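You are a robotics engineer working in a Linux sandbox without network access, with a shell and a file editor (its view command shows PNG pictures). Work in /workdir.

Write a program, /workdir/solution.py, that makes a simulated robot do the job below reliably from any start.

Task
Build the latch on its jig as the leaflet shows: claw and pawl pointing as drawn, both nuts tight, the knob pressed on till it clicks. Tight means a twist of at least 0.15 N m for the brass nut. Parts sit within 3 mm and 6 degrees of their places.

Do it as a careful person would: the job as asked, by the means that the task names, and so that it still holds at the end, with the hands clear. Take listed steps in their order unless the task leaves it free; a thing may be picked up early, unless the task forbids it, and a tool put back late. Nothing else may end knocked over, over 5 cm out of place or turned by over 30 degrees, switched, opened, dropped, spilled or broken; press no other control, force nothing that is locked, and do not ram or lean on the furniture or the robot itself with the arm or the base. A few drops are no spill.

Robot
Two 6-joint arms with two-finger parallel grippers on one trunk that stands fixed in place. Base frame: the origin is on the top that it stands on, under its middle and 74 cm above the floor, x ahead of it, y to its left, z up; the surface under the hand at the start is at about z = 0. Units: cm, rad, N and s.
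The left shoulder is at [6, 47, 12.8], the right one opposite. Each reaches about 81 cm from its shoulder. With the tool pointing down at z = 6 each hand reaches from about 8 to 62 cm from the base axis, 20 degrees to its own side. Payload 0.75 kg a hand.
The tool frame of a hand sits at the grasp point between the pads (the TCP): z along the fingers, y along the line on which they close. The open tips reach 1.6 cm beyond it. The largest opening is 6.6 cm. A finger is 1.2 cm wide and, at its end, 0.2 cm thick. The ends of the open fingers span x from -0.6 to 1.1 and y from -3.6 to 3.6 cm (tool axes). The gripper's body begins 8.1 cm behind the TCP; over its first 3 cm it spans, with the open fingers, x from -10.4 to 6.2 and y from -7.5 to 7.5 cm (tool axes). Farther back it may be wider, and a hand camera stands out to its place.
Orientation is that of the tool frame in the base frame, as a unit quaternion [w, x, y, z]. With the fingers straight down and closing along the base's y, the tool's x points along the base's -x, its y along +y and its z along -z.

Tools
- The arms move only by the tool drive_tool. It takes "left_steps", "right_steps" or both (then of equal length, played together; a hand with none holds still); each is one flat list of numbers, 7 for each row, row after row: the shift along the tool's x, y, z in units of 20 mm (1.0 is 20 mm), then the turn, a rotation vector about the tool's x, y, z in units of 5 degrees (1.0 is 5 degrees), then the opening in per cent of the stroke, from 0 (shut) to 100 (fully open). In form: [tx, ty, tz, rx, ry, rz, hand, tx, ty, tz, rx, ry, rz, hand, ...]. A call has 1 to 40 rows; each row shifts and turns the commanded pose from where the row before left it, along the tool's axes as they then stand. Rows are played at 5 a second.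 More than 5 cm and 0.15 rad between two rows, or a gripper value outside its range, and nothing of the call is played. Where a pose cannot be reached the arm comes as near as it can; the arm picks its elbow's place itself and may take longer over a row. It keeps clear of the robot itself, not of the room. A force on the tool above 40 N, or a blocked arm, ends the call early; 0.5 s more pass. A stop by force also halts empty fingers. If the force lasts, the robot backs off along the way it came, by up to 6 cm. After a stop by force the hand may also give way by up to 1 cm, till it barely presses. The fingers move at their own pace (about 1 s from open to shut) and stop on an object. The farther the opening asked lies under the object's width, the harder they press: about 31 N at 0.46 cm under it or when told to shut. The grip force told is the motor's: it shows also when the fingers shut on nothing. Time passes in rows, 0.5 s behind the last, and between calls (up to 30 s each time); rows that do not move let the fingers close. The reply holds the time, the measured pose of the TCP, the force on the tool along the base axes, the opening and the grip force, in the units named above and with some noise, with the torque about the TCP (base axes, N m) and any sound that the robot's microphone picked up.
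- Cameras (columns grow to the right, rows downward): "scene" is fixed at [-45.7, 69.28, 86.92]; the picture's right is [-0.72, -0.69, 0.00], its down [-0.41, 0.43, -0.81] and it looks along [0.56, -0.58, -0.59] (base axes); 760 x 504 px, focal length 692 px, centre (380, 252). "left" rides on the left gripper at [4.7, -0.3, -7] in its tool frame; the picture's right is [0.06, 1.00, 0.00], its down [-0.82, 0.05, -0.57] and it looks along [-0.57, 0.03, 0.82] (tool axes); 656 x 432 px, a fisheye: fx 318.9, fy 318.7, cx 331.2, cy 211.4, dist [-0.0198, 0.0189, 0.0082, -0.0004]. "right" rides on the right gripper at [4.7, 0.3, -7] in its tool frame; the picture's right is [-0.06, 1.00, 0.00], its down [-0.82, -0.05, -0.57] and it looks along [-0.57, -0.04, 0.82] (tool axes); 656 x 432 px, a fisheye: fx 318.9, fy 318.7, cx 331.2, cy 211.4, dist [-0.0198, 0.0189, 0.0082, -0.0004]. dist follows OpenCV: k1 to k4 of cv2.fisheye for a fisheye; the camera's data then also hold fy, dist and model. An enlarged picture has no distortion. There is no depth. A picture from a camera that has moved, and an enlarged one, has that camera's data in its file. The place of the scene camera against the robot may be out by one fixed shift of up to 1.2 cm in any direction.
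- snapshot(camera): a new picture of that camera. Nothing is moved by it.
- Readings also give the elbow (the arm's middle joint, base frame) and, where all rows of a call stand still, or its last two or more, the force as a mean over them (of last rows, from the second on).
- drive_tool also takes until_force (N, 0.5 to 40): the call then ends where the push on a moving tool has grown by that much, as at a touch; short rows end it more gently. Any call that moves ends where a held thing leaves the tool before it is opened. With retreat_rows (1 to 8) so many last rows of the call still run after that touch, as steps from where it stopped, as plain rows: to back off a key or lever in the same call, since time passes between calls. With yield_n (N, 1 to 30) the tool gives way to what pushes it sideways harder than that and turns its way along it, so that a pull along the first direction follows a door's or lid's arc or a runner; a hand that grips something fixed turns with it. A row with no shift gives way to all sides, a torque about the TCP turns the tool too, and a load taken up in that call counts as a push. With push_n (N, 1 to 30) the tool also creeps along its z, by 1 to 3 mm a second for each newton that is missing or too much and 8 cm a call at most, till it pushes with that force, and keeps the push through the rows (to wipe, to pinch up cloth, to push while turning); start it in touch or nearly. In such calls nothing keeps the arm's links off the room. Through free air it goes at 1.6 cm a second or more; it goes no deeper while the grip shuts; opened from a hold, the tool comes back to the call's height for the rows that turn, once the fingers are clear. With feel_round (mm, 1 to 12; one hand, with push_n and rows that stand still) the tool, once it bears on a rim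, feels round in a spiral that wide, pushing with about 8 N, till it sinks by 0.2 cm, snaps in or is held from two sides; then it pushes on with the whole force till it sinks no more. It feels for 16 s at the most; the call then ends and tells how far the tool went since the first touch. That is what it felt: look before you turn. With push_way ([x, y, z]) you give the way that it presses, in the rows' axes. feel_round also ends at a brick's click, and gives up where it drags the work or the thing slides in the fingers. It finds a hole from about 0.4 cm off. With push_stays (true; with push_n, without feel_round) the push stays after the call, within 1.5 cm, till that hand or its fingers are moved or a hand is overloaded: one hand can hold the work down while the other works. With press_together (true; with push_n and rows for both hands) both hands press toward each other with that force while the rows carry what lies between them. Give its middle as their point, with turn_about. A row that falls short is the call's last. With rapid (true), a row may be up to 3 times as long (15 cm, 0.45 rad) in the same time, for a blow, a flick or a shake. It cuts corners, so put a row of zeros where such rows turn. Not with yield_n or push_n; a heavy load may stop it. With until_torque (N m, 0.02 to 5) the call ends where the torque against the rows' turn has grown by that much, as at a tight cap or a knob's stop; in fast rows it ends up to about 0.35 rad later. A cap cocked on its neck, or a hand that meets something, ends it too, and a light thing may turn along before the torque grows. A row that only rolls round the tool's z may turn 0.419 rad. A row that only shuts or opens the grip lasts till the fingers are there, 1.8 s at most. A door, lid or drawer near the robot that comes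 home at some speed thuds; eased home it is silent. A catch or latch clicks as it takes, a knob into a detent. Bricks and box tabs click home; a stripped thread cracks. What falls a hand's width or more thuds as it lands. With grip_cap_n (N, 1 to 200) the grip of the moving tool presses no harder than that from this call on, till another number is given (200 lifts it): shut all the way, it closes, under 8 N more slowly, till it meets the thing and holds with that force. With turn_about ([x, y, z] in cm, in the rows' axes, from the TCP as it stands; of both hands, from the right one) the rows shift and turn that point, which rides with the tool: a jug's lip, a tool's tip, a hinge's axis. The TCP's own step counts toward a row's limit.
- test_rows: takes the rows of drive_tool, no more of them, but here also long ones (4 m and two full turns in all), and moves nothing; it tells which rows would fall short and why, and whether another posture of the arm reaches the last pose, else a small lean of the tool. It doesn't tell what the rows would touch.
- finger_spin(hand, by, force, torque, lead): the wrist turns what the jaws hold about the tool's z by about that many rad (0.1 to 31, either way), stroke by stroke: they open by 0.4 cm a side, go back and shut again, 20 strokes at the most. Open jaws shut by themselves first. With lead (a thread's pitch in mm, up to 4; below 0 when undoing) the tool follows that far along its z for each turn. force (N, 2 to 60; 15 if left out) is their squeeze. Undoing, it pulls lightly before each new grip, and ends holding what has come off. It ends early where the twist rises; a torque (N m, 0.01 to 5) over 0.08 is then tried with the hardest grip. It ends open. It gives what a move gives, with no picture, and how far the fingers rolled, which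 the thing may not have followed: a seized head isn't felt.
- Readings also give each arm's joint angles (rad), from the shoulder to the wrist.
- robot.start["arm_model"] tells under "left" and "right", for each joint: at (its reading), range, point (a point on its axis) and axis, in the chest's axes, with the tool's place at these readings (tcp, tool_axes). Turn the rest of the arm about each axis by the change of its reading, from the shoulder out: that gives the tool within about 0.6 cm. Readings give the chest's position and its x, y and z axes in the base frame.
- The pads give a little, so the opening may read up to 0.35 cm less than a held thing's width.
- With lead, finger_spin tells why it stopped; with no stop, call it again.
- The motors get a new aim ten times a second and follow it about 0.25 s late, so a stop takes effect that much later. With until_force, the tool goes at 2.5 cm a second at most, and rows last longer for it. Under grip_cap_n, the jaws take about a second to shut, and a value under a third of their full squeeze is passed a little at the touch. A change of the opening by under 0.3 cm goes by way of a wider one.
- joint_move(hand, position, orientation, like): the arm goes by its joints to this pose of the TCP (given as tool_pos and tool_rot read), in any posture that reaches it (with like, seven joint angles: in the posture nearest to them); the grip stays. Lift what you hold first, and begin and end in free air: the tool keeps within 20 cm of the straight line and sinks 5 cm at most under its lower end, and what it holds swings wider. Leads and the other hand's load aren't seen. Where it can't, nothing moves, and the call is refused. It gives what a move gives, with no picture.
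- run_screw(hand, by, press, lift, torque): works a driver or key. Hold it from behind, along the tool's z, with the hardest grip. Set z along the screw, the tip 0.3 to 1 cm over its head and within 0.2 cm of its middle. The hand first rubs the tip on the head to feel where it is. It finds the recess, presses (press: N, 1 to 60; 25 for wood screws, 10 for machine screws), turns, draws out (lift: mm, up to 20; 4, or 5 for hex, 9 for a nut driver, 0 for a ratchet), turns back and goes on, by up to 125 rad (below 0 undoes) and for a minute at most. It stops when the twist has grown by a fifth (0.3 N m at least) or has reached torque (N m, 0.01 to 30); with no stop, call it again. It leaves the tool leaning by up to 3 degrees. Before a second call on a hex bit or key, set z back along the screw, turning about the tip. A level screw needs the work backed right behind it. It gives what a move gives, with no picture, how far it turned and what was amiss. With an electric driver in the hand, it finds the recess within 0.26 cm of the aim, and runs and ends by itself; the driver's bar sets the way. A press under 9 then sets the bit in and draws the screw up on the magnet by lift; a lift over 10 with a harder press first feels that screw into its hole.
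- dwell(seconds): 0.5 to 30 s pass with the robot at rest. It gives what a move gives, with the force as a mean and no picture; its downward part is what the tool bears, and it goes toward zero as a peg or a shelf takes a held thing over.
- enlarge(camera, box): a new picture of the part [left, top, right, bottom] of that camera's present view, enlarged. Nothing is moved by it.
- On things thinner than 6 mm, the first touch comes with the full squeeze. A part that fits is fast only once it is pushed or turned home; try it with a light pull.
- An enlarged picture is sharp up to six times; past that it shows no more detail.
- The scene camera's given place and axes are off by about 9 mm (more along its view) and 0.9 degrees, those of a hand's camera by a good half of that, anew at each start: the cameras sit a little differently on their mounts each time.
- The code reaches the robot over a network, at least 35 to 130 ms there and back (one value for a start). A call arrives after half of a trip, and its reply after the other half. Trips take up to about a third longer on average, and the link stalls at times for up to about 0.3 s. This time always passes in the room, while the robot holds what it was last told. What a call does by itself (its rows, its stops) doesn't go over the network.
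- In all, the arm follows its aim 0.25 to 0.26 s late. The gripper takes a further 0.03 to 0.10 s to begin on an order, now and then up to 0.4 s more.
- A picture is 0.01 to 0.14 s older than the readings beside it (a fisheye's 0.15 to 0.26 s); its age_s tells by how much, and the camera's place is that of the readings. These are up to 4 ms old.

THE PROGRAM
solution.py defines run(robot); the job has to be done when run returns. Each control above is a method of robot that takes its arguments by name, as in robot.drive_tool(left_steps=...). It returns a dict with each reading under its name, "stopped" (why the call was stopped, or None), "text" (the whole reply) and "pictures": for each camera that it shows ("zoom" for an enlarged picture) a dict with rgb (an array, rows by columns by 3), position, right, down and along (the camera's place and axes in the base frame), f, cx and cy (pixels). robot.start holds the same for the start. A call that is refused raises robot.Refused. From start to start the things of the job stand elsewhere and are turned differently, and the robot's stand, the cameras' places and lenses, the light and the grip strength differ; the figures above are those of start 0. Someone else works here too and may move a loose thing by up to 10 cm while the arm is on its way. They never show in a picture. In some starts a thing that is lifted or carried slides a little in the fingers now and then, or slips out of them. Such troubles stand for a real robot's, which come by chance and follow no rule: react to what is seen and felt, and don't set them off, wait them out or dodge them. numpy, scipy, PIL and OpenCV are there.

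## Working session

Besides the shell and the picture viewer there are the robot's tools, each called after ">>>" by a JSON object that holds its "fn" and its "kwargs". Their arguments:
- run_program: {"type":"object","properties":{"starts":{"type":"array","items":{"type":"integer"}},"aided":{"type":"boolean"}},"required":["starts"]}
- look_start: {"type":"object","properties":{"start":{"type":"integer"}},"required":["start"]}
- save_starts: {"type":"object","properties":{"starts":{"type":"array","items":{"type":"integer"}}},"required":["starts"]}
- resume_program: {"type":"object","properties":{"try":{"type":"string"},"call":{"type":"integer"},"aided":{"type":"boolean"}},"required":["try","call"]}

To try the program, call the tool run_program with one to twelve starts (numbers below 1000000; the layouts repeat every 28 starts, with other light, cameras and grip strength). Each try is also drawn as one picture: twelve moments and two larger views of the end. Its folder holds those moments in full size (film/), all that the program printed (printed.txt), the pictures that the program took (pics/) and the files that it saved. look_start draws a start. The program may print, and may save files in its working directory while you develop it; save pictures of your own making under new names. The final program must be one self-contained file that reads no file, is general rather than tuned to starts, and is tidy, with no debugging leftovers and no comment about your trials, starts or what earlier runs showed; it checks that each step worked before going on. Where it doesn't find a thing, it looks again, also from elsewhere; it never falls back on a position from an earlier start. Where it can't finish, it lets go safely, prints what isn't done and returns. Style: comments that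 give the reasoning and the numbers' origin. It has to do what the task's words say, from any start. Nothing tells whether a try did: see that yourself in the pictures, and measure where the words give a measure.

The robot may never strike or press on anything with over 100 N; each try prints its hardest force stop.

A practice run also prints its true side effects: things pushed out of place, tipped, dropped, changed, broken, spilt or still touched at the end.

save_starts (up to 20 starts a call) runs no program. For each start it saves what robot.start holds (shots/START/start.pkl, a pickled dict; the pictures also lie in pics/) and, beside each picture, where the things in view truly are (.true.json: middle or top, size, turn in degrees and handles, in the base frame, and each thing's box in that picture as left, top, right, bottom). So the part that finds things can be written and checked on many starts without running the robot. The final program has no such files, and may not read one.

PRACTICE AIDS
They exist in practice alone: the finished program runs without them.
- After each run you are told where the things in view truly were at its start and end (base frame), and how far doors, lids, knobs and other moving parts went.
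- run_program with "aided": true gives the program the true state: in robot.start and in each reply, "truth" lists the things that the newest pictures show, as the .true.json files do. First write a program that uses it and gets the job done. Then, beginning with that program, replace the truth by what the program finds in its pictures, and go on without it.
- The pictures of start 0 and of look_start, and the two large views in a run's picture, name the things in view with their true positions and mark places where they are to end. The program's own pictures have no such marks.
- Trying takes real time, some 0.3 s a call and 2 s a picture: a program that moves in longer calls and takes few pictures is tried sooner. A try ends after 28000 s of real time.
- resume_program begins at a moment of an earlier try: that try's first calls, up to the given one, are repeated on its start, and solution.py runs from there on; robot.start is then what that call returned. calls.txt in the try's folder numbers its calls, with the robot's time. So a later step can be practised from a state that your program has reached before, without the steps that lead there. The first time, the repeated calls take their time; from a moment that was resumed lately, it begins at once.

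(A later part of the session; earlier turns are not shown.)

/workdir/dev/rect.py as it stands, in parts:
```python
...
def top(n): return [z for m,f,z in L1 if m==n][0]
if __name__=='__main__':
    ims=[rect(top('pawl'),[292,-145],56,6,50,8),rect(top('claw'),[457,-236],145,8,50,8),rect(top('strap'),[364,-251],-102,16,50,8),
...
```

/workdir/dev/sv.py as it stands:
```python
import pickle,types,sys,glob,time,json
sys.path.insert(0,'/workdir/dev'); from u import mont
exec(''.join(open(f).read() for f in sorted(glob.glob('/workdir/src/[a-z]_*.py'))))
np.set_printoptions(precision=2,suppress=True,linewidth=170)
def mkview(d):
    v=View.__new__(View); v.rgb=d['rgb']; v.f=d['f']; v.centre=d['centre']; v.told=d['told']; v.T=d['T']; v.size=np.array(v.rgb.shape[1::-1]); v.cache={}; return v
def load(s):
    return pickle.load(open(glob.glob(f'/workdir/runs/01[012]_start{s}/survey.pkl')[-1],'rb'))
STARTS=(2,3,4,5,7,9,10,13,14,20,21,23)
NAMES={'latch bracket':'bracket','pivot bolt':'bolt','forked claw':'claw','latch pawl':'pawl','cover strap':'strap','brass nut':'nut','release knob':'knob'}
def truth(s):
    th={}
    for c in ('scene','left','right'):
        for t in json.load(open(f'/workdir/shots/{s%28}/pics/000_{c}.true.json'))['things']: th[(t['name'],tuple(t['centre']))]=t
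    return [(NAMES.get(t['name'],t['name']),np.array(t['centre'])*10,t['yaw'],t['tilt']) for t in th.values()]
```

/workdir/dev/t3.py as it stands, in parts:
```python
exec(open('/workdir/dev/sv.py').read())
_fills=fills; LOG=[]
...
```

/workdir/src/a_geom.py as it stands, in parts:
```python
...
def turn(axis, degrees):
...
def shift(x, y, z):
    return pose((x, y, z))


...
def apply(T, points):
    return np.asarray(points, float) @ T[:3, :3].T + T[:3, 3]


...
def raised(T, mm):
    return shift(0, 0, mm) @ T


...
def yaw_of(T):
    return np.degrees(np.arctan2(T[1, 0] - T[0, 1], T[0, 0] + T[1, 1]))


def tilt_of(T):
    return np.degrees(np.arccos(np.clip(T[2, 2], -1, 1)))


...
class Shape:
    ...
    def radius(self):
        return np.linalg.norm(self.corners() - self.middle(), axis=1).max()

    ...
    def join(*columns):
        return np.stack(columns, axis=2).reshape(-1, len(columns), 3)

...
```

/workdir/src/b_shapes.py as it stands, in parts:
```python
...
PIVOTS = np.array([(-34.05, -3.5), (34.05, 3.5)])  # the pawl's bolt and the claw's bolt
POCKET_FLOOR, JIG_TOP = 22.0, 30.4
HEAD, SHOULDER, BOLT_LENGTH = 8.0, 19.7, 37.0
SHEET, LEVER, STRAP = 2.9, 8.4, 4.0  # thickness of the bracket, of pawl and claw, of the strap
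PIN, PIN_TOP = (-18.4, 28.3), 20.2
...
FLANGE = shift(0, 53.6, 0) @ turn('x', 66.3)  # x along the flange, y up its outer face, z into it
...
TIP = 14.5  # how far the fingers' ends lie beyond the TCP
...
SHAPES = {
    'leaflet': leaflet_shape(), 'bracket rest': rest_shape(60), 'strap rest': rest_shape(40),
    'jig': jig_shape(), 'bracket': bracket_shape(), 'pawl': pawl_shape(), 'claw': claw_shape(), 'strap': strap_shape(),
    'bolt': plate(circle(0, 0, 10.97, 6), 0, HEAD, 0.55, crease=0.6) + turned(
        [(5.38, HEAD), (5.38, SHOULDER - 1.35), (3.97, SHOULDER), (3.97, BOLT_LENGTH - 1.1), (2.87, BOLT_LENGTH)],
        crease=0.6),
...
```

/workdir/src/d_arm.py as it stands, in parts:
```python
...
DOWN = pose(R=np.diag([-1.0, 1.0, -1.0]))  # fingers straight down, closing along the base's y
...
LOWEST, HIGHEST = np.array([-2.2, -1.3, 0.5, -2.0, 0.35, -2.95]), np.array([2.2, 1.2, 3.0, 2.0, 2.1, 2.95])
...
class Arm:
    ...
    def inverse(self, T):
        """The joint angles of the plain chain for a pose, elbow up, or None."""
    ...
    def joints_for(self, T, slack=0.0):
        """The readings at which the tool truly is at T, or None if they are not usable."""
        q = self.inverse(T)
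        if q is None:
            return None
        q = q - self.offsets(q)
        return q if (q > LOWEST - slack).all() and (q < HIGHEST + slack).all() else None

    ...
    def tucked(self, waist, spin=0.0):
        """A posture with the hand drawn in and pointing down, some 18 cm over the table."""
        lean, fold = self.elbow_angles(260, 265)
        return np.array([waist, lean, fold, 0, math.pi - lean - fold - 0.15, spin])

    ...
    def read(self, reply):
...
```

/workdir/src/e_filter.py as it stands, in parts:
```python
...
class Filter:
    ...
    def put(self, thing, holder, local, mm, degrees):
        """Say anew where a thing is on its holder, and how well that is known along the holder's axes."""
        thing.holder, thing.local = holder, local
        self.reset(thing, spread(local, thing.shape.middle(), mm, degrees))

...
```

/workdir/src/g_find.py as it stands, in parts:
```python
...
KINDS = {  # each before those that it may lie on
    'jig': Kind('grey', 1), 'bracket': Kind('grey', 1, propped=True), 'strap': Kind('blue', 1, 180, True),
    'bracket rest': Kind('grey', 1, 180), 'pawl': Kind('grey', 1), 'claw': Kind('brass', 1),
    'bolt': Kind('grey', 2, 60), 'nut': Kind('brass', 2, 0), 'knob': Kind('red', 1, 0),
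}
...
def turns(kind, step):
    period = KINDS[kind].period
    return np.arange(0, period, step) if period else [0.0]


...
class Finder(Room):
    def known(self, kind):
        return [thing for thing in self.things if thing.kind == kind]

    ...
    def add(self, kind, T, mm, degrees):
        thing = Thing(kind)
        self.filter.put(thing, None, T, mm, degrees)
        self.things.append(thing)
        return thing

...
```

```bash
cd /workdir; cat > src/h_plan.py <<'E'


# ----------------------------------------------------------------------------------------------
# Choosing a hand and a grip that suit both where a part lies and where it goes.
# ----------------------------------------------------------------------------------------------
STANDOFF = 45.0  # the hand comes in and leaves along its own axis over this distance
SPARE = 12.0     # the fingers open this much wider than the part


class Grip(NamedTuple):
    T: np.ndarray  # the tool's pose in the part's frame
    width: float
    cost: float


class Plan(NamedTuple):
    cost: float
    arm: Arm
    grip: Grip
    goal: np.ndarray


def pinches(face, low, width, angles, pitches=(0, 10, 20, 30, 40, -10, -20, -30)):
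    """Grips from above a frame of the part, with the fingertips down at that height in it.

    At angle 0 they close along the frame's y. A negative pitch brings the camera down towards the work.
    """
    grips = []
    for angle, pitch in itertools.product(angles, pitches):
        G = turn('z', angle) @ turn('y', pitch) @ DOWN
        x, y, _ = apply(G, (3.8, 0, TIP - 3))  # the middle of the pads' ends
        lowest = apply(G, [(-1.2, 0, TIP), (8.8, 0, TIP)])[:, 2].min()
        grips.append(Grip(face @ shift(-x, -y, low - lowest) @ G, width, (pitch / (30 if pitch > 0 else 20)) ** 2))
    return grips


def coaxial(low, width):
    """Grips whose axis is that of a round part, to turn it or to press it."""
    return [Grip(shift(0, 0, low + TIP) @ turn('z', angle) @ DOWN, width, 0.0) for angle in range(0, 360, 15)]


GRIPS = {
    'bolt': pinches(np.eye(4), HEAD + 2.5, 10.8, range(0, 360, 15)),
    'bracket': pinches(FLANGE @ turn('x', -90) @ shift(-2.5, -1.2, 0), 5.5, 2.4, (0, 180)),
    'pawl': pinches(shift(-9, 15, 0), 1.2, 20.5, (-54, 126)),
    'claw': pinches(shift(0.5, -22, 0), 1.2, 33.8, (-95.4, 84.6)),
    'strap': pinches(np.eye(4), -2.0, 19.0, (0, 180)),
    'nut': pinches(np.eye(4), 4.0, 20.1, range(0, 360, 15)),
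    'knob': pinches(np.eye(4), 14.0, 18.0, range(0, 360, 15)),
}
FITTING_GRIPS = GRIPS | {'nut': coaxial(7.5, 20.1), 'knob': coaxial(12.0, 18.0)}


class Planner(Finder):
    def effort(self, arm, T, grip, obstacles):
        """How awkward it is to hold a part that is at T, to lift it and to leave it; inf if that cannot be."""
        tool = T @ grip.T
        postures = []
        for P in (tool, raised(tool, STANDOFF), tool @ shift(0, 0, -STANDOFF)):
            postures.append(arm.joints_for(P))
            if postures[-1] is None:
                return math.inf
        gap = min(self.gap(arm, q, obstacles, grip.width, grip.width + SPARE) for q in postures)
        if gap < 0 or np.abs(np.diff(postures, axis=0)).max() > 1:
            return math.inf
        to_limits = np.minimum(postures - LOWEST, HIGHEST - postures).min(0)
        # A stretched arm sags and sticks more.
        return 3 / (gap + 1) + 8 * (np.maximum(0.3 - to_limits, 0) ** 2).sum() + max(1.2 - postures[0][2], 0)

    def plan(self, thing, T, goals, grips, arms=None):
        """The best way to take the thing from T to one of the goals, which are (cost, pose) pairs, or None."""
        best = Plan(math.inf, None, None, None)
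        for arm in arms or self.arms:
            obstacles = self.obstacles(arm, ignore=[thing], parked=True)
            for grip in sorted(grips, key=lambda grip: grip.cost):
                if grip.cost >= best.cost:
                    break
                pick = grip.cost + self.effort(arm, T, grip, obstacles)
                for cost, goal in goals:
                    if pick + cost < best.cost:
                        cost += pick + self.effort(arm, goal, grip, obstacles)
                        best = min(best, Plan(cost, arm, grip, goal), key=lambda plan: plan.cost)
        return best if best.arm else None

    def free_spots(self, thing):
        """Places for the thing's middle with room for the fingers round it, the handiest for both arms first."""
        spots = np.insert(np.mgrid[130:460:25, -300:301:25].reshape(2, -1).T, 2, 0.0, axis=1)
        balls = np.vstack([self.obstacles(arm, ignore=[thing], parked=True) for arm in self.arms])
        balls = balls[balls[:, 2] - balls[:, 3] < 60]
        room = (cdist(spots[:, :2], balls[:, :2]) - balls[:, 3]).min(1) - thing.shape.radius()
        for jig in self.known('jig'):
            room[np.linalg.norm(spots - jig.T[:3, 3], axis=1) < 90] = 0
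        reach = cdist(spots, [arm.shoulder for arm in self.arms]).max(1)
        order = np.argsort(reach - 4 * np.minimum(room, 45))
        return spots[order][room[order] > 15]

    def plan_relay(self, thing, goals):
        """A first move to a free place on the table, from where the thing can be taken to one of the goals."""
        best, found, middle = None, 0, thing.shape.middle() * (1, 1, 0)
        for spot in self.free_spots(thing)[:90:3]:
            poses = [shift(*spot) @ turn('z', angle) @ shift(*-middle) for angle in turns(thing.kind, 45)]
            onward = [(self.plan(thing, T, goals, FITTING_GRIPS[thing.kind]), T) for T in poses]
            stops = [(plan.cost, T @ turn('z', angle)) for plan, T in onward if plan for angle in twins(thing.kind, 60)]
            plan = self.plan(thing, thing.T, stops, GRIPS[thing.kind]) if stops else None
            if plan:
                best, found = min(best or plan, plan, key=lambda plan: plan.cost), found + 1
            if found == 3:
                break
        return best


def twins(kind, step=15):
    """The turns about its own axis that leave a part as it was."""
    return np.arange(0, 360, KINDS[kind].period or step)
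E
cat > dev/t4.py <<'E'
exec(open('/workdir/dev/sv.py').read())
class Fake:
    def __init__(s, st): s.start = pickle.load(open(f'/workdir/shots/{st%28}/start.pkl','rb'))
def room_for(s):
    r = Planner(Fake(s))
    for a in r.arms: a.q = a.wanted = a.tucked(0)
    g = glob.glob(f'/workdir/runs/*_start{s}/room.pkl')
    if g:
        d = pickle.load(open(sorted(g)[-1],'rb'))
        for k,T in d['things']: r.add(k,T,1,1)
    else:
        log,J,LF,err = load(s)
        r.add('jig',J,1,1); r.add('leaflet',LF,1,1)
        for k,c,yaw,tilt in truth(s):
            if k in ('leaflet',): continue
            T = shift(*c)@turn('z',yaw)@shift(*-SHAPES[k].middle())
            if not tilt and k not in('strap','bracket'): T[2,3]=0
            r.add(k,T,1,1)
    return r
if __name__=='__main__':
  for s in [int(a) for a in sys.argv[1:]] or sorted(STARTS+(0,6,8,11,12,15,17,26)):
    r = room_for(s); J = r.known('jig')[0]; out=[]; t0=time.time()
    Z1=JIG_TOP+SHEET
    seats=[('bolt',shift(*PIVOTS[0],POCKET_FLOOR)),('bolt',shift(*PIVOTS[1],POCKET_FLOOR)),('bracket',shift(0,0,JIG_TOP)),('pawl',shift(*PIVOTS[0],Z1)),('claw',shift(*PIVOTS[1],Z1)),('strap',shift(0,0,Z1+LEVER+3)@turn('z',5.9)),('nut',shift(*PIVOTS[0],Z1+LEVER+STRAP)),('nut',shift(*PIVOTS[1],Z1+LEVER+STRAP)),('knob',shift(*(PIVOTS[0]+PIN),Z1+LEVER))]
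    for k,S in seats:
        goals=[(0,J.T@S@turn('z',a)) for a in twins(k)]
        if k=='bracket': goals+=[(c,J.T@raised(S,6)@turn('x',t)) for c,t in((1,6),(2,12))]
        cand=[(r.plan(t,t.T,goals,FITTING_GRIPS[k]),t) for t in r.known(k) if t.holder is None]
        ok=[c for c in cand if c[0]]
        if ok:
            p,t=min(ok,key=lambda c:c[0].cost); o='%s:%s%.1f'%(k[:3],p.arm.side[0],p.cost)+('/p%.1f'%p.grip.cost if p.grip.cost else '')+('/T%.0f'%tilt_of(p.goal) if tilt_of(p.goal)>2 else '')
        else:
            t=cand[0][1]; p=r.plan_relay(t,goals); o='%s:RELAY'%k[:3]+(' %s%.1f'%(p.arm.side[0],p.cost) if p else ' FAIL')
        r.filter.put(t,J,S,1,1); out.append(o)
    print(s,' '.join(out),'%.0fs'%(time.time()-t0),flush=True)
E
time python3 dev/t4.py
```

```text
0 bol:r1.2/p0.1 bol:r1.0/p0.1 bra:l4.3/p1.8/T6 paw:r1.1/p0.2 cla:r1.0 str:r1.9/p0.1 nut:r0.8 nut:r0.7 kno:RELAY FAIL 30s
2 bol:l1.0/p0.1 bol:l1.0/p0.1 bra:l1.4/p0.4 paw:l2.7/p1.0 cla:l0.9/p0.1 str:r2.7/p1.0 nut:RELAY r1.1 nut:RELAY r0.9 kno:RELAY r0.6 37s
3 bol:r1.0/p0.1 bol:r1.0/p0.1 bra:r1.4/p0.4 paw:r1.0 cla:r1.4 str:r1.8/p0.1 nut:r0.7 nut:RELAY l0.8 kno:r0.5 23s
4 bol:l1.2/p0.1 bol:r1.1/p0.1 bra:l3.2/p1.8 paw:r1.3/p0.4 cla:r0.9/p0.1 str:r1.8/p0.1 nut:l1.2 nut:r0.7 kno:l1.3 16s
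5 bol:l1.0/p0.1 bol:l1.3/p0.4 bra:l4.2/p1.0/T12 paw:r1.6/p0.4 cla:r1.0/p0.1 str:r2.1/p0.4 nut:l0.7 nut:r1.3 kno:l0.6 17s
6 bol:r1.1/p0.1 bol:r1.1/p0.1 bra:r0.7 paw:r0.8 cla:r2.0/p0.2 str:r1.8/p0.1 nut:r0.7 nut:r0.9 kno:r0.5 20s
7 bol:r1.3/p0.1 bol:r1.3/p0.4 bra:RELAY l1.7 paw:r1.0 cla:r0.9/p0.1 str:r1.8/p0.1 nut:r0.8 nut:RELAY l0.9 kno:r1.2 24s
8 bol:r1.0/p0.1 bol:r1.7/p0.4 bra:l2.7/p1.8 paw:r0.8 cla:r1.0/p0.1 str:r1.8/p0.1 nut:r0.6 nut:r0.6 kno:RELAY l0.8 28s
9 bol:l1.0/p0.1 bol:l1.1/p0.1 bra:l0.7/p0.1 paw:r1.2/p0.1 cla:RELAY FAIL str:r1.8/p0.1 nut:l0.6 nut:r0.7 kno:l0.5 36s
10 bol:r1.1/p0.1 bol:r1.4/p0.1 bra:r1.2/p0.1 paw:r0.8 cla:r1.0 str:r1.8/p0.1 nut:r0.6 nut:r0.6 kno:r0.6 17s
11 bol:r1.0/p0.1 bol:l1.9/p0.4 bra:RELAY l1.3 paw:r1.0/p0.1 cla:r0.9/p0.1 str:r1.8/p0.1 nut:r0.6 nut:r0.6 kno:r0.6 23s
12 bol:r1.0/p0.1 bol:r1.0/p0.1 bra:r0.6/p0.1 paw:r0.8 cla:r1.0 str:r1.8/p0.1 nut:r0.6 nut:RELAY l0.8 kno:r0.5 27s
13 bol:l1.0/p0.1 bol:r1.2/p0.1 bra:l2.2/p1.0 paw:l0.9 cla:r1.1/p0.1 str:r2.1/p0.4 nut:l0.7 nut:r1.4 kno:l0.5 17s
14 bol:l1.0/p0.1 bol:l1.2/p0.1 bra:l2.3/p0.1 paw:r1.4/p0.4 cla:r1.0/p0.1 str:r1.9/p0.1 nut:RELAY r0.8 nut:r0.8 kno:RELAY r1.2 24s
15 bol:r1.2/p0.1 bol:r1.1/p0.1 bra:l2.2/p0.4/T6 paw:r1.0/p0.1 cla:r1.1 str:r1.8/p0.1 nut:l0.8 nut:r0.6 kno:RELAY r0.7 17s
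17 bol:l1.2/p0.1 bol:r1.1/p0.1 bra:l1.1/p0.4 paw:r1.4/p0.4 cla:l0.9/p0.1 str:r1.9/p0.1 nut:l0.7 nut:r0.8 kno:l0.5 13s
20 bol:r1.1/p0.1 bol:r1.1/p0.1 bra:l2.9/p1.8 paw:r1.5/p0.4 cla:RELAY FAIL str:r1.8/p0.1 nut:r0.6 nut:r0.6 kno:r0.5 32s
21 bol:r1.1/p0.1 bol:l3.1/p1.8 bra:r2.8/p1.0/T6 paw:r0.8 cla:r1.1/p0.2 str:r1.8/p0.1 nut:r0.6 nut:r0.7 kno:r0.5 8s
23 bol:r1.2/p0.1 bol:r1.1/p0.1 bra:l4.7/p1.8/T12 paw:r1.2/p0.1 cla:r0.9/p0.1 str:r1.8/p0.1 nut:r0.8 nut:RELAY l0.8 kno:r1.5 18s
26 bol:l1.0/p0.1 bol:l1.1/p0.1 bra:l1.3/p0.4 paw:r1.2/p0.1 cla:r1.0/p0.1 str:r1.8/p0.1 nut:l0.6 nut:r0.7 kno:l0.8 14s
real	7m25.300s
user	7m21.447s
sys	0m2.528s
```

```bash
cd /workdir; cat > dev/t5.py <<'E'
src=open('/workdir/dev/t4.py').read().split("if __name__")[0]; exec(src)
def why(r, arm, T, grip, thing):
    tool=T@grip.T; out=[]
    for P in (tool, raised(tool, STANDOFF), tool @ shift(0, 0, -STANDOFF)):
        q=arm.joints_for(P)
        if q is None:
            q=arm.inverse(P); out.append('reach' if q is None else 'lim%s'%np.flatnonzero((q<LOWEST)|(q>HIGHEST))); continue
        gaps={t.kind:r.gap(arm,q,np.insert(apply(t.T,t.dots),3,0,axis=1),grip.width,grip.width+SPARE) for t in r.things if t is not thing}
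        k=min(gaps,key=gaps.get); out.append('%s %.0f'%(k,gaps[k]))
    return out
for s in (9,20):
    r=room_for(s); t=r.known('claw')[0]; print(s, t.middle(), yaw_of(t.T), r.known('leaflet')[0].T[:3,3], r.known('jig')[0].T[:3,3])
    for a in r.arms:
        for g in GRIPS['claw']: print(a.side, '%.1f'%g.cost, (t.T@g.T)[:3,2], why(r,a,t.T,g,t))
r=room_for(0); J=r.known('jig')[0]; print(J.T[:3,3], r.known('leaflet')[0].T[:3,3])
for a in r.arms:
    for g in FITTING_GRIPS['knob'][::2]: print(a.side, why(r,a,J.T@shift(*(PIVOTS[0]+PIN),41.7),g,None))
E
python3 dev/t5.py
```

```text
9 [373.  112.    4.2] 45.0 [433.83  50.19   5.53] [284.77  30.12  -0.01]
left 0.0 [ 0.  0. -1.] ['jig 9', 'jig 32', 'jig 32']
left 0.1 [-0.11  0.13 -0.98] ['leaflet 11', 'leaflet 31', 'leaflet 26']
left 0.4 [-0.22  0.26 -0.94] ['leaflet -11', 'leaflet 14', 'leaflet 5']
left 1.0 [-0.32  0.39 -0.87] ['leaflet -20', 'lim[4]', 'reach']
left 1.8 [-0.41  0.5  -0.77] ['reach', 'reach', 'reach']
left 0.2 [ 0.11 -0.13 -0.98] ['jig 8', 'jig 30', 'jig 31']
left 1.0 [ 0.22 -0.26 -0.94] ['jig 8', 'jig 32', 'jig 28']
left 2.2 [ 0.32 -0.39 -0.87] ['lim[4]', 'jig 32', 'jig 26']
left 0.0 [ 0.  0. -1.] ['lim[5]', 'lim[5]', 'lim[5]']
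left 0.1 [ 0.11 -0.13 -0.98] ['lim[5]', 'lim[5]', 'lim[5]']
left 0.4 [ 0.22 -0.26 -0.94] ['lim[5]', 'lim[5]', 'lim[5]']
left 1.0 [ 0.32 -0.39 -0.87] ['lim[4 5]', 'lim[5]', 'lim[5]']
left 1.8 [ 0.41 -0.5  -0.77] ['lim[4]', 'lim[4]', 'lim[4]']
left 0.2 [-0.11  0.13 -0.98] ['lim[5]', 'lim[5]', 'lim[5]']
left 1.0 [-0.22  0.26 -0.94] ['lim[5]', 'lim[5]', 'lim[5]']
left 2.2 [-0.32  0.39 -0.87] ['lim[5]', 'lim[5]', 'reach']
right 0.0 [ 0.  0. -1.] ['reach', 'reach', 'reach']
right 0.1 [-0.11  0.13 -0.98] ['reach', 'reach', 'reach']
right 0.4 [-0.22  0.26 -0.94] ['reach', 'reach', 'reach']
right 1.0 [-0.32  0.39 -0.87] ['reach', 'reach', 'reach']
right 1.8 [-0.41  0.5  -0.77] ['reach', 'reach', 'reach']
right 0.2 [ 0.11 -0.13 -0.98] ['reach', 'reach', 'reach']
right 1.0 [ 0.22 -0.26 -0.94] ['reach', 'reach', 'reach']
right 2.2 [ 0.32 -0.39 -0.87] ['reach', 'reach', 'reach']
right 0.0 [ 0.  0. -1.] ['reach', 'reach', 'reach']
right 0.1 [ 0.11 -0.13 -0.98] ['reach', 'reach', 'reach']
right 0.4 [ 0.22 -0.26 -0.94] ['reach', 'reach', 'reach']
right 1.0 [ 0.32 -0.39 -0.87] ['reach', 'reach', 'reach']
right 1.8 [ 0.41 -0.5  -0.77] ['reach', 'reach', 'reach']
right 0.2 [-0.11  0.13 -0.98] ['reach', 'reach', 'reach']
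right 1.0 [-0.22  0.26 -0.94] ['reach', 'reach', 'reach']
right 2.2 [-0.32  0.39 -0.87] ['reach', 'reach', 'reach']
20 [ 363.  -132.     4.2] 132.0 [ 414.68 -116.62    6.6 ] [ 279.19 -121.28    0.01]
left 0.0 [ 0.  0. -1.] ['reach', 'reach', 'reach']
left 0.1 [-0.14 -0.1  -0.98] ['reach', 'reach', 'reach']
left 0.4 [-0.27 -0.2  -0.94] ['reach', 'reach', 'reach']
left 1.0 [-0.4  -0.3  -0.87] ['reach', 'reach', 'reach']
left 1.8 [-0.52 -0.38 -0.77] ['reach', 'reach', 'reach']
left 0.2 [ 0.14  0.1  -0.98] ['reach', 'reach', 'reach']
left 1.0 [ 0.27  0.2  -0.94] ['reach', 'reach', 'reach']
left 2.2 [ 0.4   0.3  -0.87] ['reach', 'reach', 'reach']
left 0.0 [ 0.  0. -1.] ['reach', 'reach', 'reach']
left 0.1 [ 0.14  0.1  -0.98] ['reach', 'reach', 'reach']
left 0.4 [ 0.27  0.2  -0.94] ['reach', 'reach', 'reach']
left 1.0 [ 0.4   0.3  -0.87] ['reach', 'reach', 'reach']
left 1.8 [ 0.52  0.38 -0.77] ['reach', 'reach', 'reach']
left 0.2 [-0.14 -0.1  -0.98] ['reach', 'reach', 'reach']
left 1.0 [-0.27 -0.2  -0.94] ['reach', 'reach', 'reach']
left 2.2 [-0.4  -0.3  -0.87] ['reach', 'reach', 'reach']
right 0.0 [ 0.  0. -1.] ['jig 6', 'jig 21', 'jig 21']
right 0.1 [-0.14 -0.1  -0.98] ['leaflet -11', 'leaflet 12', 'leaflet 7']
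right 0.4 [-0.27 -0.2  -0.94] ['leaflet -24', 'leaflet -9', 'leaflet -20']
right 1.0 [-0.4  -0.3  -0.87] ['leaflet -23', 'leaflet -21', 'leaflet -24']
right 1.8 [-0.52 -0.38 -0.77] ['lim[4]', 'lim[2 4]', 'reach']
right 0.2 [ 0.14  0.1  -0.98] ['jig 2', 'jig 21', 'jig 17']
right 1.0 [ 0.27  0.2  -0.94] ['jig -1', 'jig 22', 'jig 13']
right 2.2 [ 0.4   0.3  -0.87] ['lim[4]', 'jig 23', 'jig 9']
right 0.0 [ 0.  0. -1.] ['jig 4', 'jig 21', 'jig 21']
right 0.1 [ 0.14  0.1  -0.98] ['jig 2', 'jig 21', 'jig 18']
right 0.4 [ 0.27  0.2  -0.94] ['jig -3', 'jig 22', 'jig 13']
right 1.0 [ 0.4   0.3  -0.87] ['lim[4]', 'jig 23', 'jig 9']
right 1.8 [ 0.52  0.38 -0.77] ['lim[4]', 'lim[4]', 'lim[4]']
right 0.2 [-0.14 -0.1  -0.98] ['lim[5]', 'lim[5]', 'lim[5]']
right 1.0 [-0.27 -0.2  -0.94] ['lim[5]', 'lim[5]', 'lim[5]']
right 2.2 [-0.4  -0.3  -0.87] ['lim[5]', 'lim[5]', 'lim[5]']
[385.59 -69.69   0.02] [533.08 -75.66   1.61]
left ['reach', 'reach', 'reach']
left ['reach', 'reach', 'reach']
left ['reach', 'reach', 'reach']
left ['reach', 'reach', 'reach']
left ['reach', 'reach', 'reach']
left ['reach', 'reach', 'reach']
left ['reach', 'reach', 'reach']
left ['reach', 'reach', 'reach']
left ['reach', 'reach', 'reach']
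left ['reach', 'reach', 'reach']
left ['reach', 'reach', 'reach']
left ['reach', 'reach', 'reach']
right ['jig 22', 'lim[2]', 'lim[2]']
right ['jig 22', 'lim[2]', 'lim[2]']
right ['jig 22', 'lim[2]', 'lim[2]']
right ['jig 22', 'lim[2]', 'lim[2]']
right ['jig 22', 'lim[2]', 'lim[2]']
right ['jig 22', 'lim[2]', 'lim[2]']
right ['jig 22', 'lim[2]', 'lim[2]']
right ['jig 22', 'lim[2]', 'lim[2]']
right ['jig 22', 'lim[2]', 'lim[2]']
right ['jig 22', 'lim[2]', 'lim[2]']
right ['jig 22', 'lim[2]', 'lim[2]']
right ['lim[5]', 'lim[2 5]', 'lim[2 5]']
```

```bash
cd /workdir; cat > dev/t6.py <<'E'
exec(open('/workdir/dev/t5.py').read().split("for s in (9")[0])
for s in (9,20):
    r=room_for(s); J=r.known('jig')[0]; t=r.known('claw')[0]
    r.filter.put(r.known('bracket')[0],J,shift(0,0,JIG_TOP),1,1)
    a=r.arms[1]
    for g in GRIPS['claw']: print(a.side, '%.1f'%g.cost, (J.T@g.T)[:3,2], why(r,a,J.T@shift(*PIVOTS[1],33.3),g,t), r.effort(a,J.T@shift(*PIVOTS[1],33.3),g,r.obstacles(a,[t],True)), r.effort(a,t.T,g,r.obstacles(a,[t],True)))
print(a.upper,a.fore,a.tool,a.bend)
for z in (20,68,81,90,113):
    print(z, max(x for x in range(400,700) if a.joints_for(shift(x+60,-470,z)@DOWN) is not None))
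E
python3 dev/t6.py
```

```text
right 0.0 [ 0. -0. -1.] ['jig 3', 'bracket 32', 'bracket 32'] 0.6976744186046595 inf
right 0.1 [ 0.17 -0.02 -0.98] ['jig 3', 'bracket 34', 'bracket 35'] 0.7319172777966745 inf
right 0.4 [ 0.34 -0.03 -0.94] ['jig 4', 'bracket 38', 'bracket 39'] 0.6254309503833984 inf
right 1.0 [ 0.5  -0.05 -0.87] ['bracket 4', 'jig 40', 'bracket 35'] 0.6417668578342322 inf
right 1.8 [ 0.64 -0.06 -0.77] ['bracket 3', 'bracket 41', 'bracket 31'] 0.7356491152018387 inf
right 0.2 [-0.17  0.02 -0.98] ['bracket 3', 'bracket 36', 'bracket 29'] 0.7430974509062549 inf
right 1.0 [-0.34  0.03 -0.94] ['bracket 3', 'bracket 39', 'bracket 25'] 0.7809224871289866 inf
right 2.2 [-0.5   0.05 -0.87] ['bracket 4', 'jig 40', 'bracket 20'] 0.7606163031964467 inf
right 0.0 [ 0. -0. -1.] ['jig 3', 'bracket 33', 'bracket 33'] 0.6976744186046739 inf
right 0.1 [-0.17  0.02 -0.98] ['bracket 3', 'bracket 36', 'bracket 29'] 0.7606906299996452 inf
right 0.4 [-0.34  0.03 -0.94] ['bracket 4', 'bracket 39', 'bracket 25'] 0.7879248738275019 inf
right 1.0 [-0.5   0.05 -0.87] ['bracket 4', 'bracket 40', 'bracket 21'] 0.7850362809819963 inf
right 1.8 [-0.64  0.06 -0.77] ['bracket 4', 'bracket 39', 'bracket 16'] 1.4909889713959614 inf
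right 0.2 [ 0.17 -0.02 -0.98] ['jig 3', 'bracket 34', 'bracket 36'] 0.7319172777966523 inf
right 1.0 [ 0.34 -0.03 -0.94] ['jig 4', 'bracket 38', 'bracket 39'] 0.6350416018579166 inf
right 2.2 [ 0.5  -0.05 -0.87] ['bracket 4', 'jig 40', 'bracket 35'] 0.6417668578342302 inf
right 0.0 [-0. -0. -1.] ['jig 3', 'bracket 32', 'bracket 32'] 0.6976744186046481 inf
right 0.1 [ 0.17 -0.02 -0.98] ['jig 3', 'bracket 34', 'bracket 35'] 0.7319172777966878 inf
right 0.4 [ 0.34 -0.03 -0.94] ['jig 4', 'bracket 38', 'bracket 39'] 0.6254309503834216 inf
right 1.0 [ 0.5  -0.05 -0.87] ['bracket 4', 'jig 40', 'bracket 35'] 0.6417668578342283 inf
right 1.8 [ 0.64 -0.06 -0.77] ['bracket 3', 'bracket 41', 'bracket 31'] 0.7356491152018686 inf
right 0.2 [-0.17  0.02 -0.98] ['bracket 3', 'bracket 36', 'bracket 29'] 0.7226154277335038 inf
right 1.0 [-0.34  0.03 -0.94] ['bracket 3', 'bracket 39', 'bracket 25'] 0.6700337704256657 inf
right 2.2 [-0.5   0.05 -0.87] ['bracket 4', 'jig 40', 'bracket 20'] 0.5495783130685657 inf
right 0.0 [-0. -0. -1.] ['jig 3', 'bracket 33', 'bracket 33'] 0.6976744186046457 inf
right 0.1 [-0.17  0.02 -0.98] ['bracket 3', 'bracket 36', 'bracket 29'] 0.7226154277335212 inf
right 0.4 [-0.34  0.03 -0.94] ['bracket 4', 'bracket 39', 'bracket 25'] 0.6573944319137984 inf
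right 1.0 [-0.5   0.05 -0.87] ['bracket 4', 'bracket 40', 'bracket 21'] 0.5491742307507029 inf
right 1.8 [-0.64  0.06 -0.77] ['bracket 4', 'leaflet 36', 'leaflet 7'] 0.5775101868393051 inf
right 0.2 [ 0.17 -0.02 -0.98] ['jig 3', 'bracket 34', 'bracket 36'] 0.7319172777966497 inf
right 1.0 [ 0.34 -0.03 -0.94] ['jig 4', 'bracket 38', 'bracket 39'] 0.635041601857945 inf
right 2.2 [ 0.5  -0.05 -0.87] ['bracket 4', 'jig 40', 'bracket 35'] 0.6417668578342438 inf
305.9236179179371 299.9123538635913 199.71414571832412 0.19617269555794972
20 591
68 582
81 579
90 576
113 569
```

```bash
cd /workdir; cat > dev/t6.py <<'E'
exec(open('/workdir/dev/t5.py').read().split("for s in (9")[0])
for s in (9,20):
    r=room_for(s); J=r.known('jig')[0]; t=r.known('claw')[0]
    print([(x.kind, x.middle().round()) for x in r.things])
    a=r.arms[s==20]; g=GRIPS['claw'][0]; q=a.joints_for(t.T@g.T)
    for x in r.things: print(x.kind, r.gap(a,q,np.insert(apply(x.T,x.dots),3,0,axis=1),g.width,g.width+SPARE), end='; ')
    print(r.effort(a,t.T,g,r.obstacles(a,[t],True)))
E
python3 dev/t6.py
```

```text
[('jig', array([285.,  30.,  15.])), ('leaflet', array([510.,  51., 137.])), ('bracket', array([189., 232.,  23.])), ('bolt', array([297., 202.,  18.])), ('bolt', array([98., 48., 18.])), ('claw', array([373., 112.,   4.])), ('pawl', array([ 155., -115.,   10.])), ('strap', array([ 297., -154.,   14.])), ('nut', array([176.,  72.,   8.])), ('nut', array([ 158., -271.,    8.])), ('knob', array([137., -13.,  13.])), ('strap rest', array([ 297., -154.,    6.])), ('bracket rest', array([148., 242.,   6.]))]
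jig 8.725974110029298; leaflet 22.12390449838982; bracket 34.699999999999875; bolt 34.699999999999875; bolt 34.699999999999875; claw -0.051792813961334616; pawl 34.699999999999875; strap 34.699999999999875; nut 34.699999999999875; nut 34.699999999999875; knob 34.699999999999875; strap rest 34.699999999999875; bracket rest 34.699999999999875; 0.3084523941829579
[('jig', array([ 280., -121.,   15.])), ('leaflet', array([ 493., -115.,  137.])), ('bracket', array([169., -16.,  18.])), ('bolt', array([ 289., -248.,   18.])), ('bolt', array([347.,  19.,  18.])), ('claw', array([ 363., -132.,    4.])), ('pawl', array([ 467., -421.,   10.])), ('strap', array([ 338., -322.,   14.])), ('nut', array([ 176., -318.,    8.])), ('nut', array([ 171., -178.,    8.])), ('knob', array([  55., -154.,   13.])), ('strap rest', array([ 338., -322.,    6.]))]
jig 5.62296234470885; leaflet 10.361554605802162; bracket 34.69999999999985; bolt 34.69999999999985; bolt 34.69999999999985; claw -0.051792813961334616; pawl 34.69999999999985; strap 34.69999999999985; nut 34.69999999999985; nut 34.69999999999985; knob 34.69999999999985; strap rest 34.69999999999985; 0.4529695087873676
```

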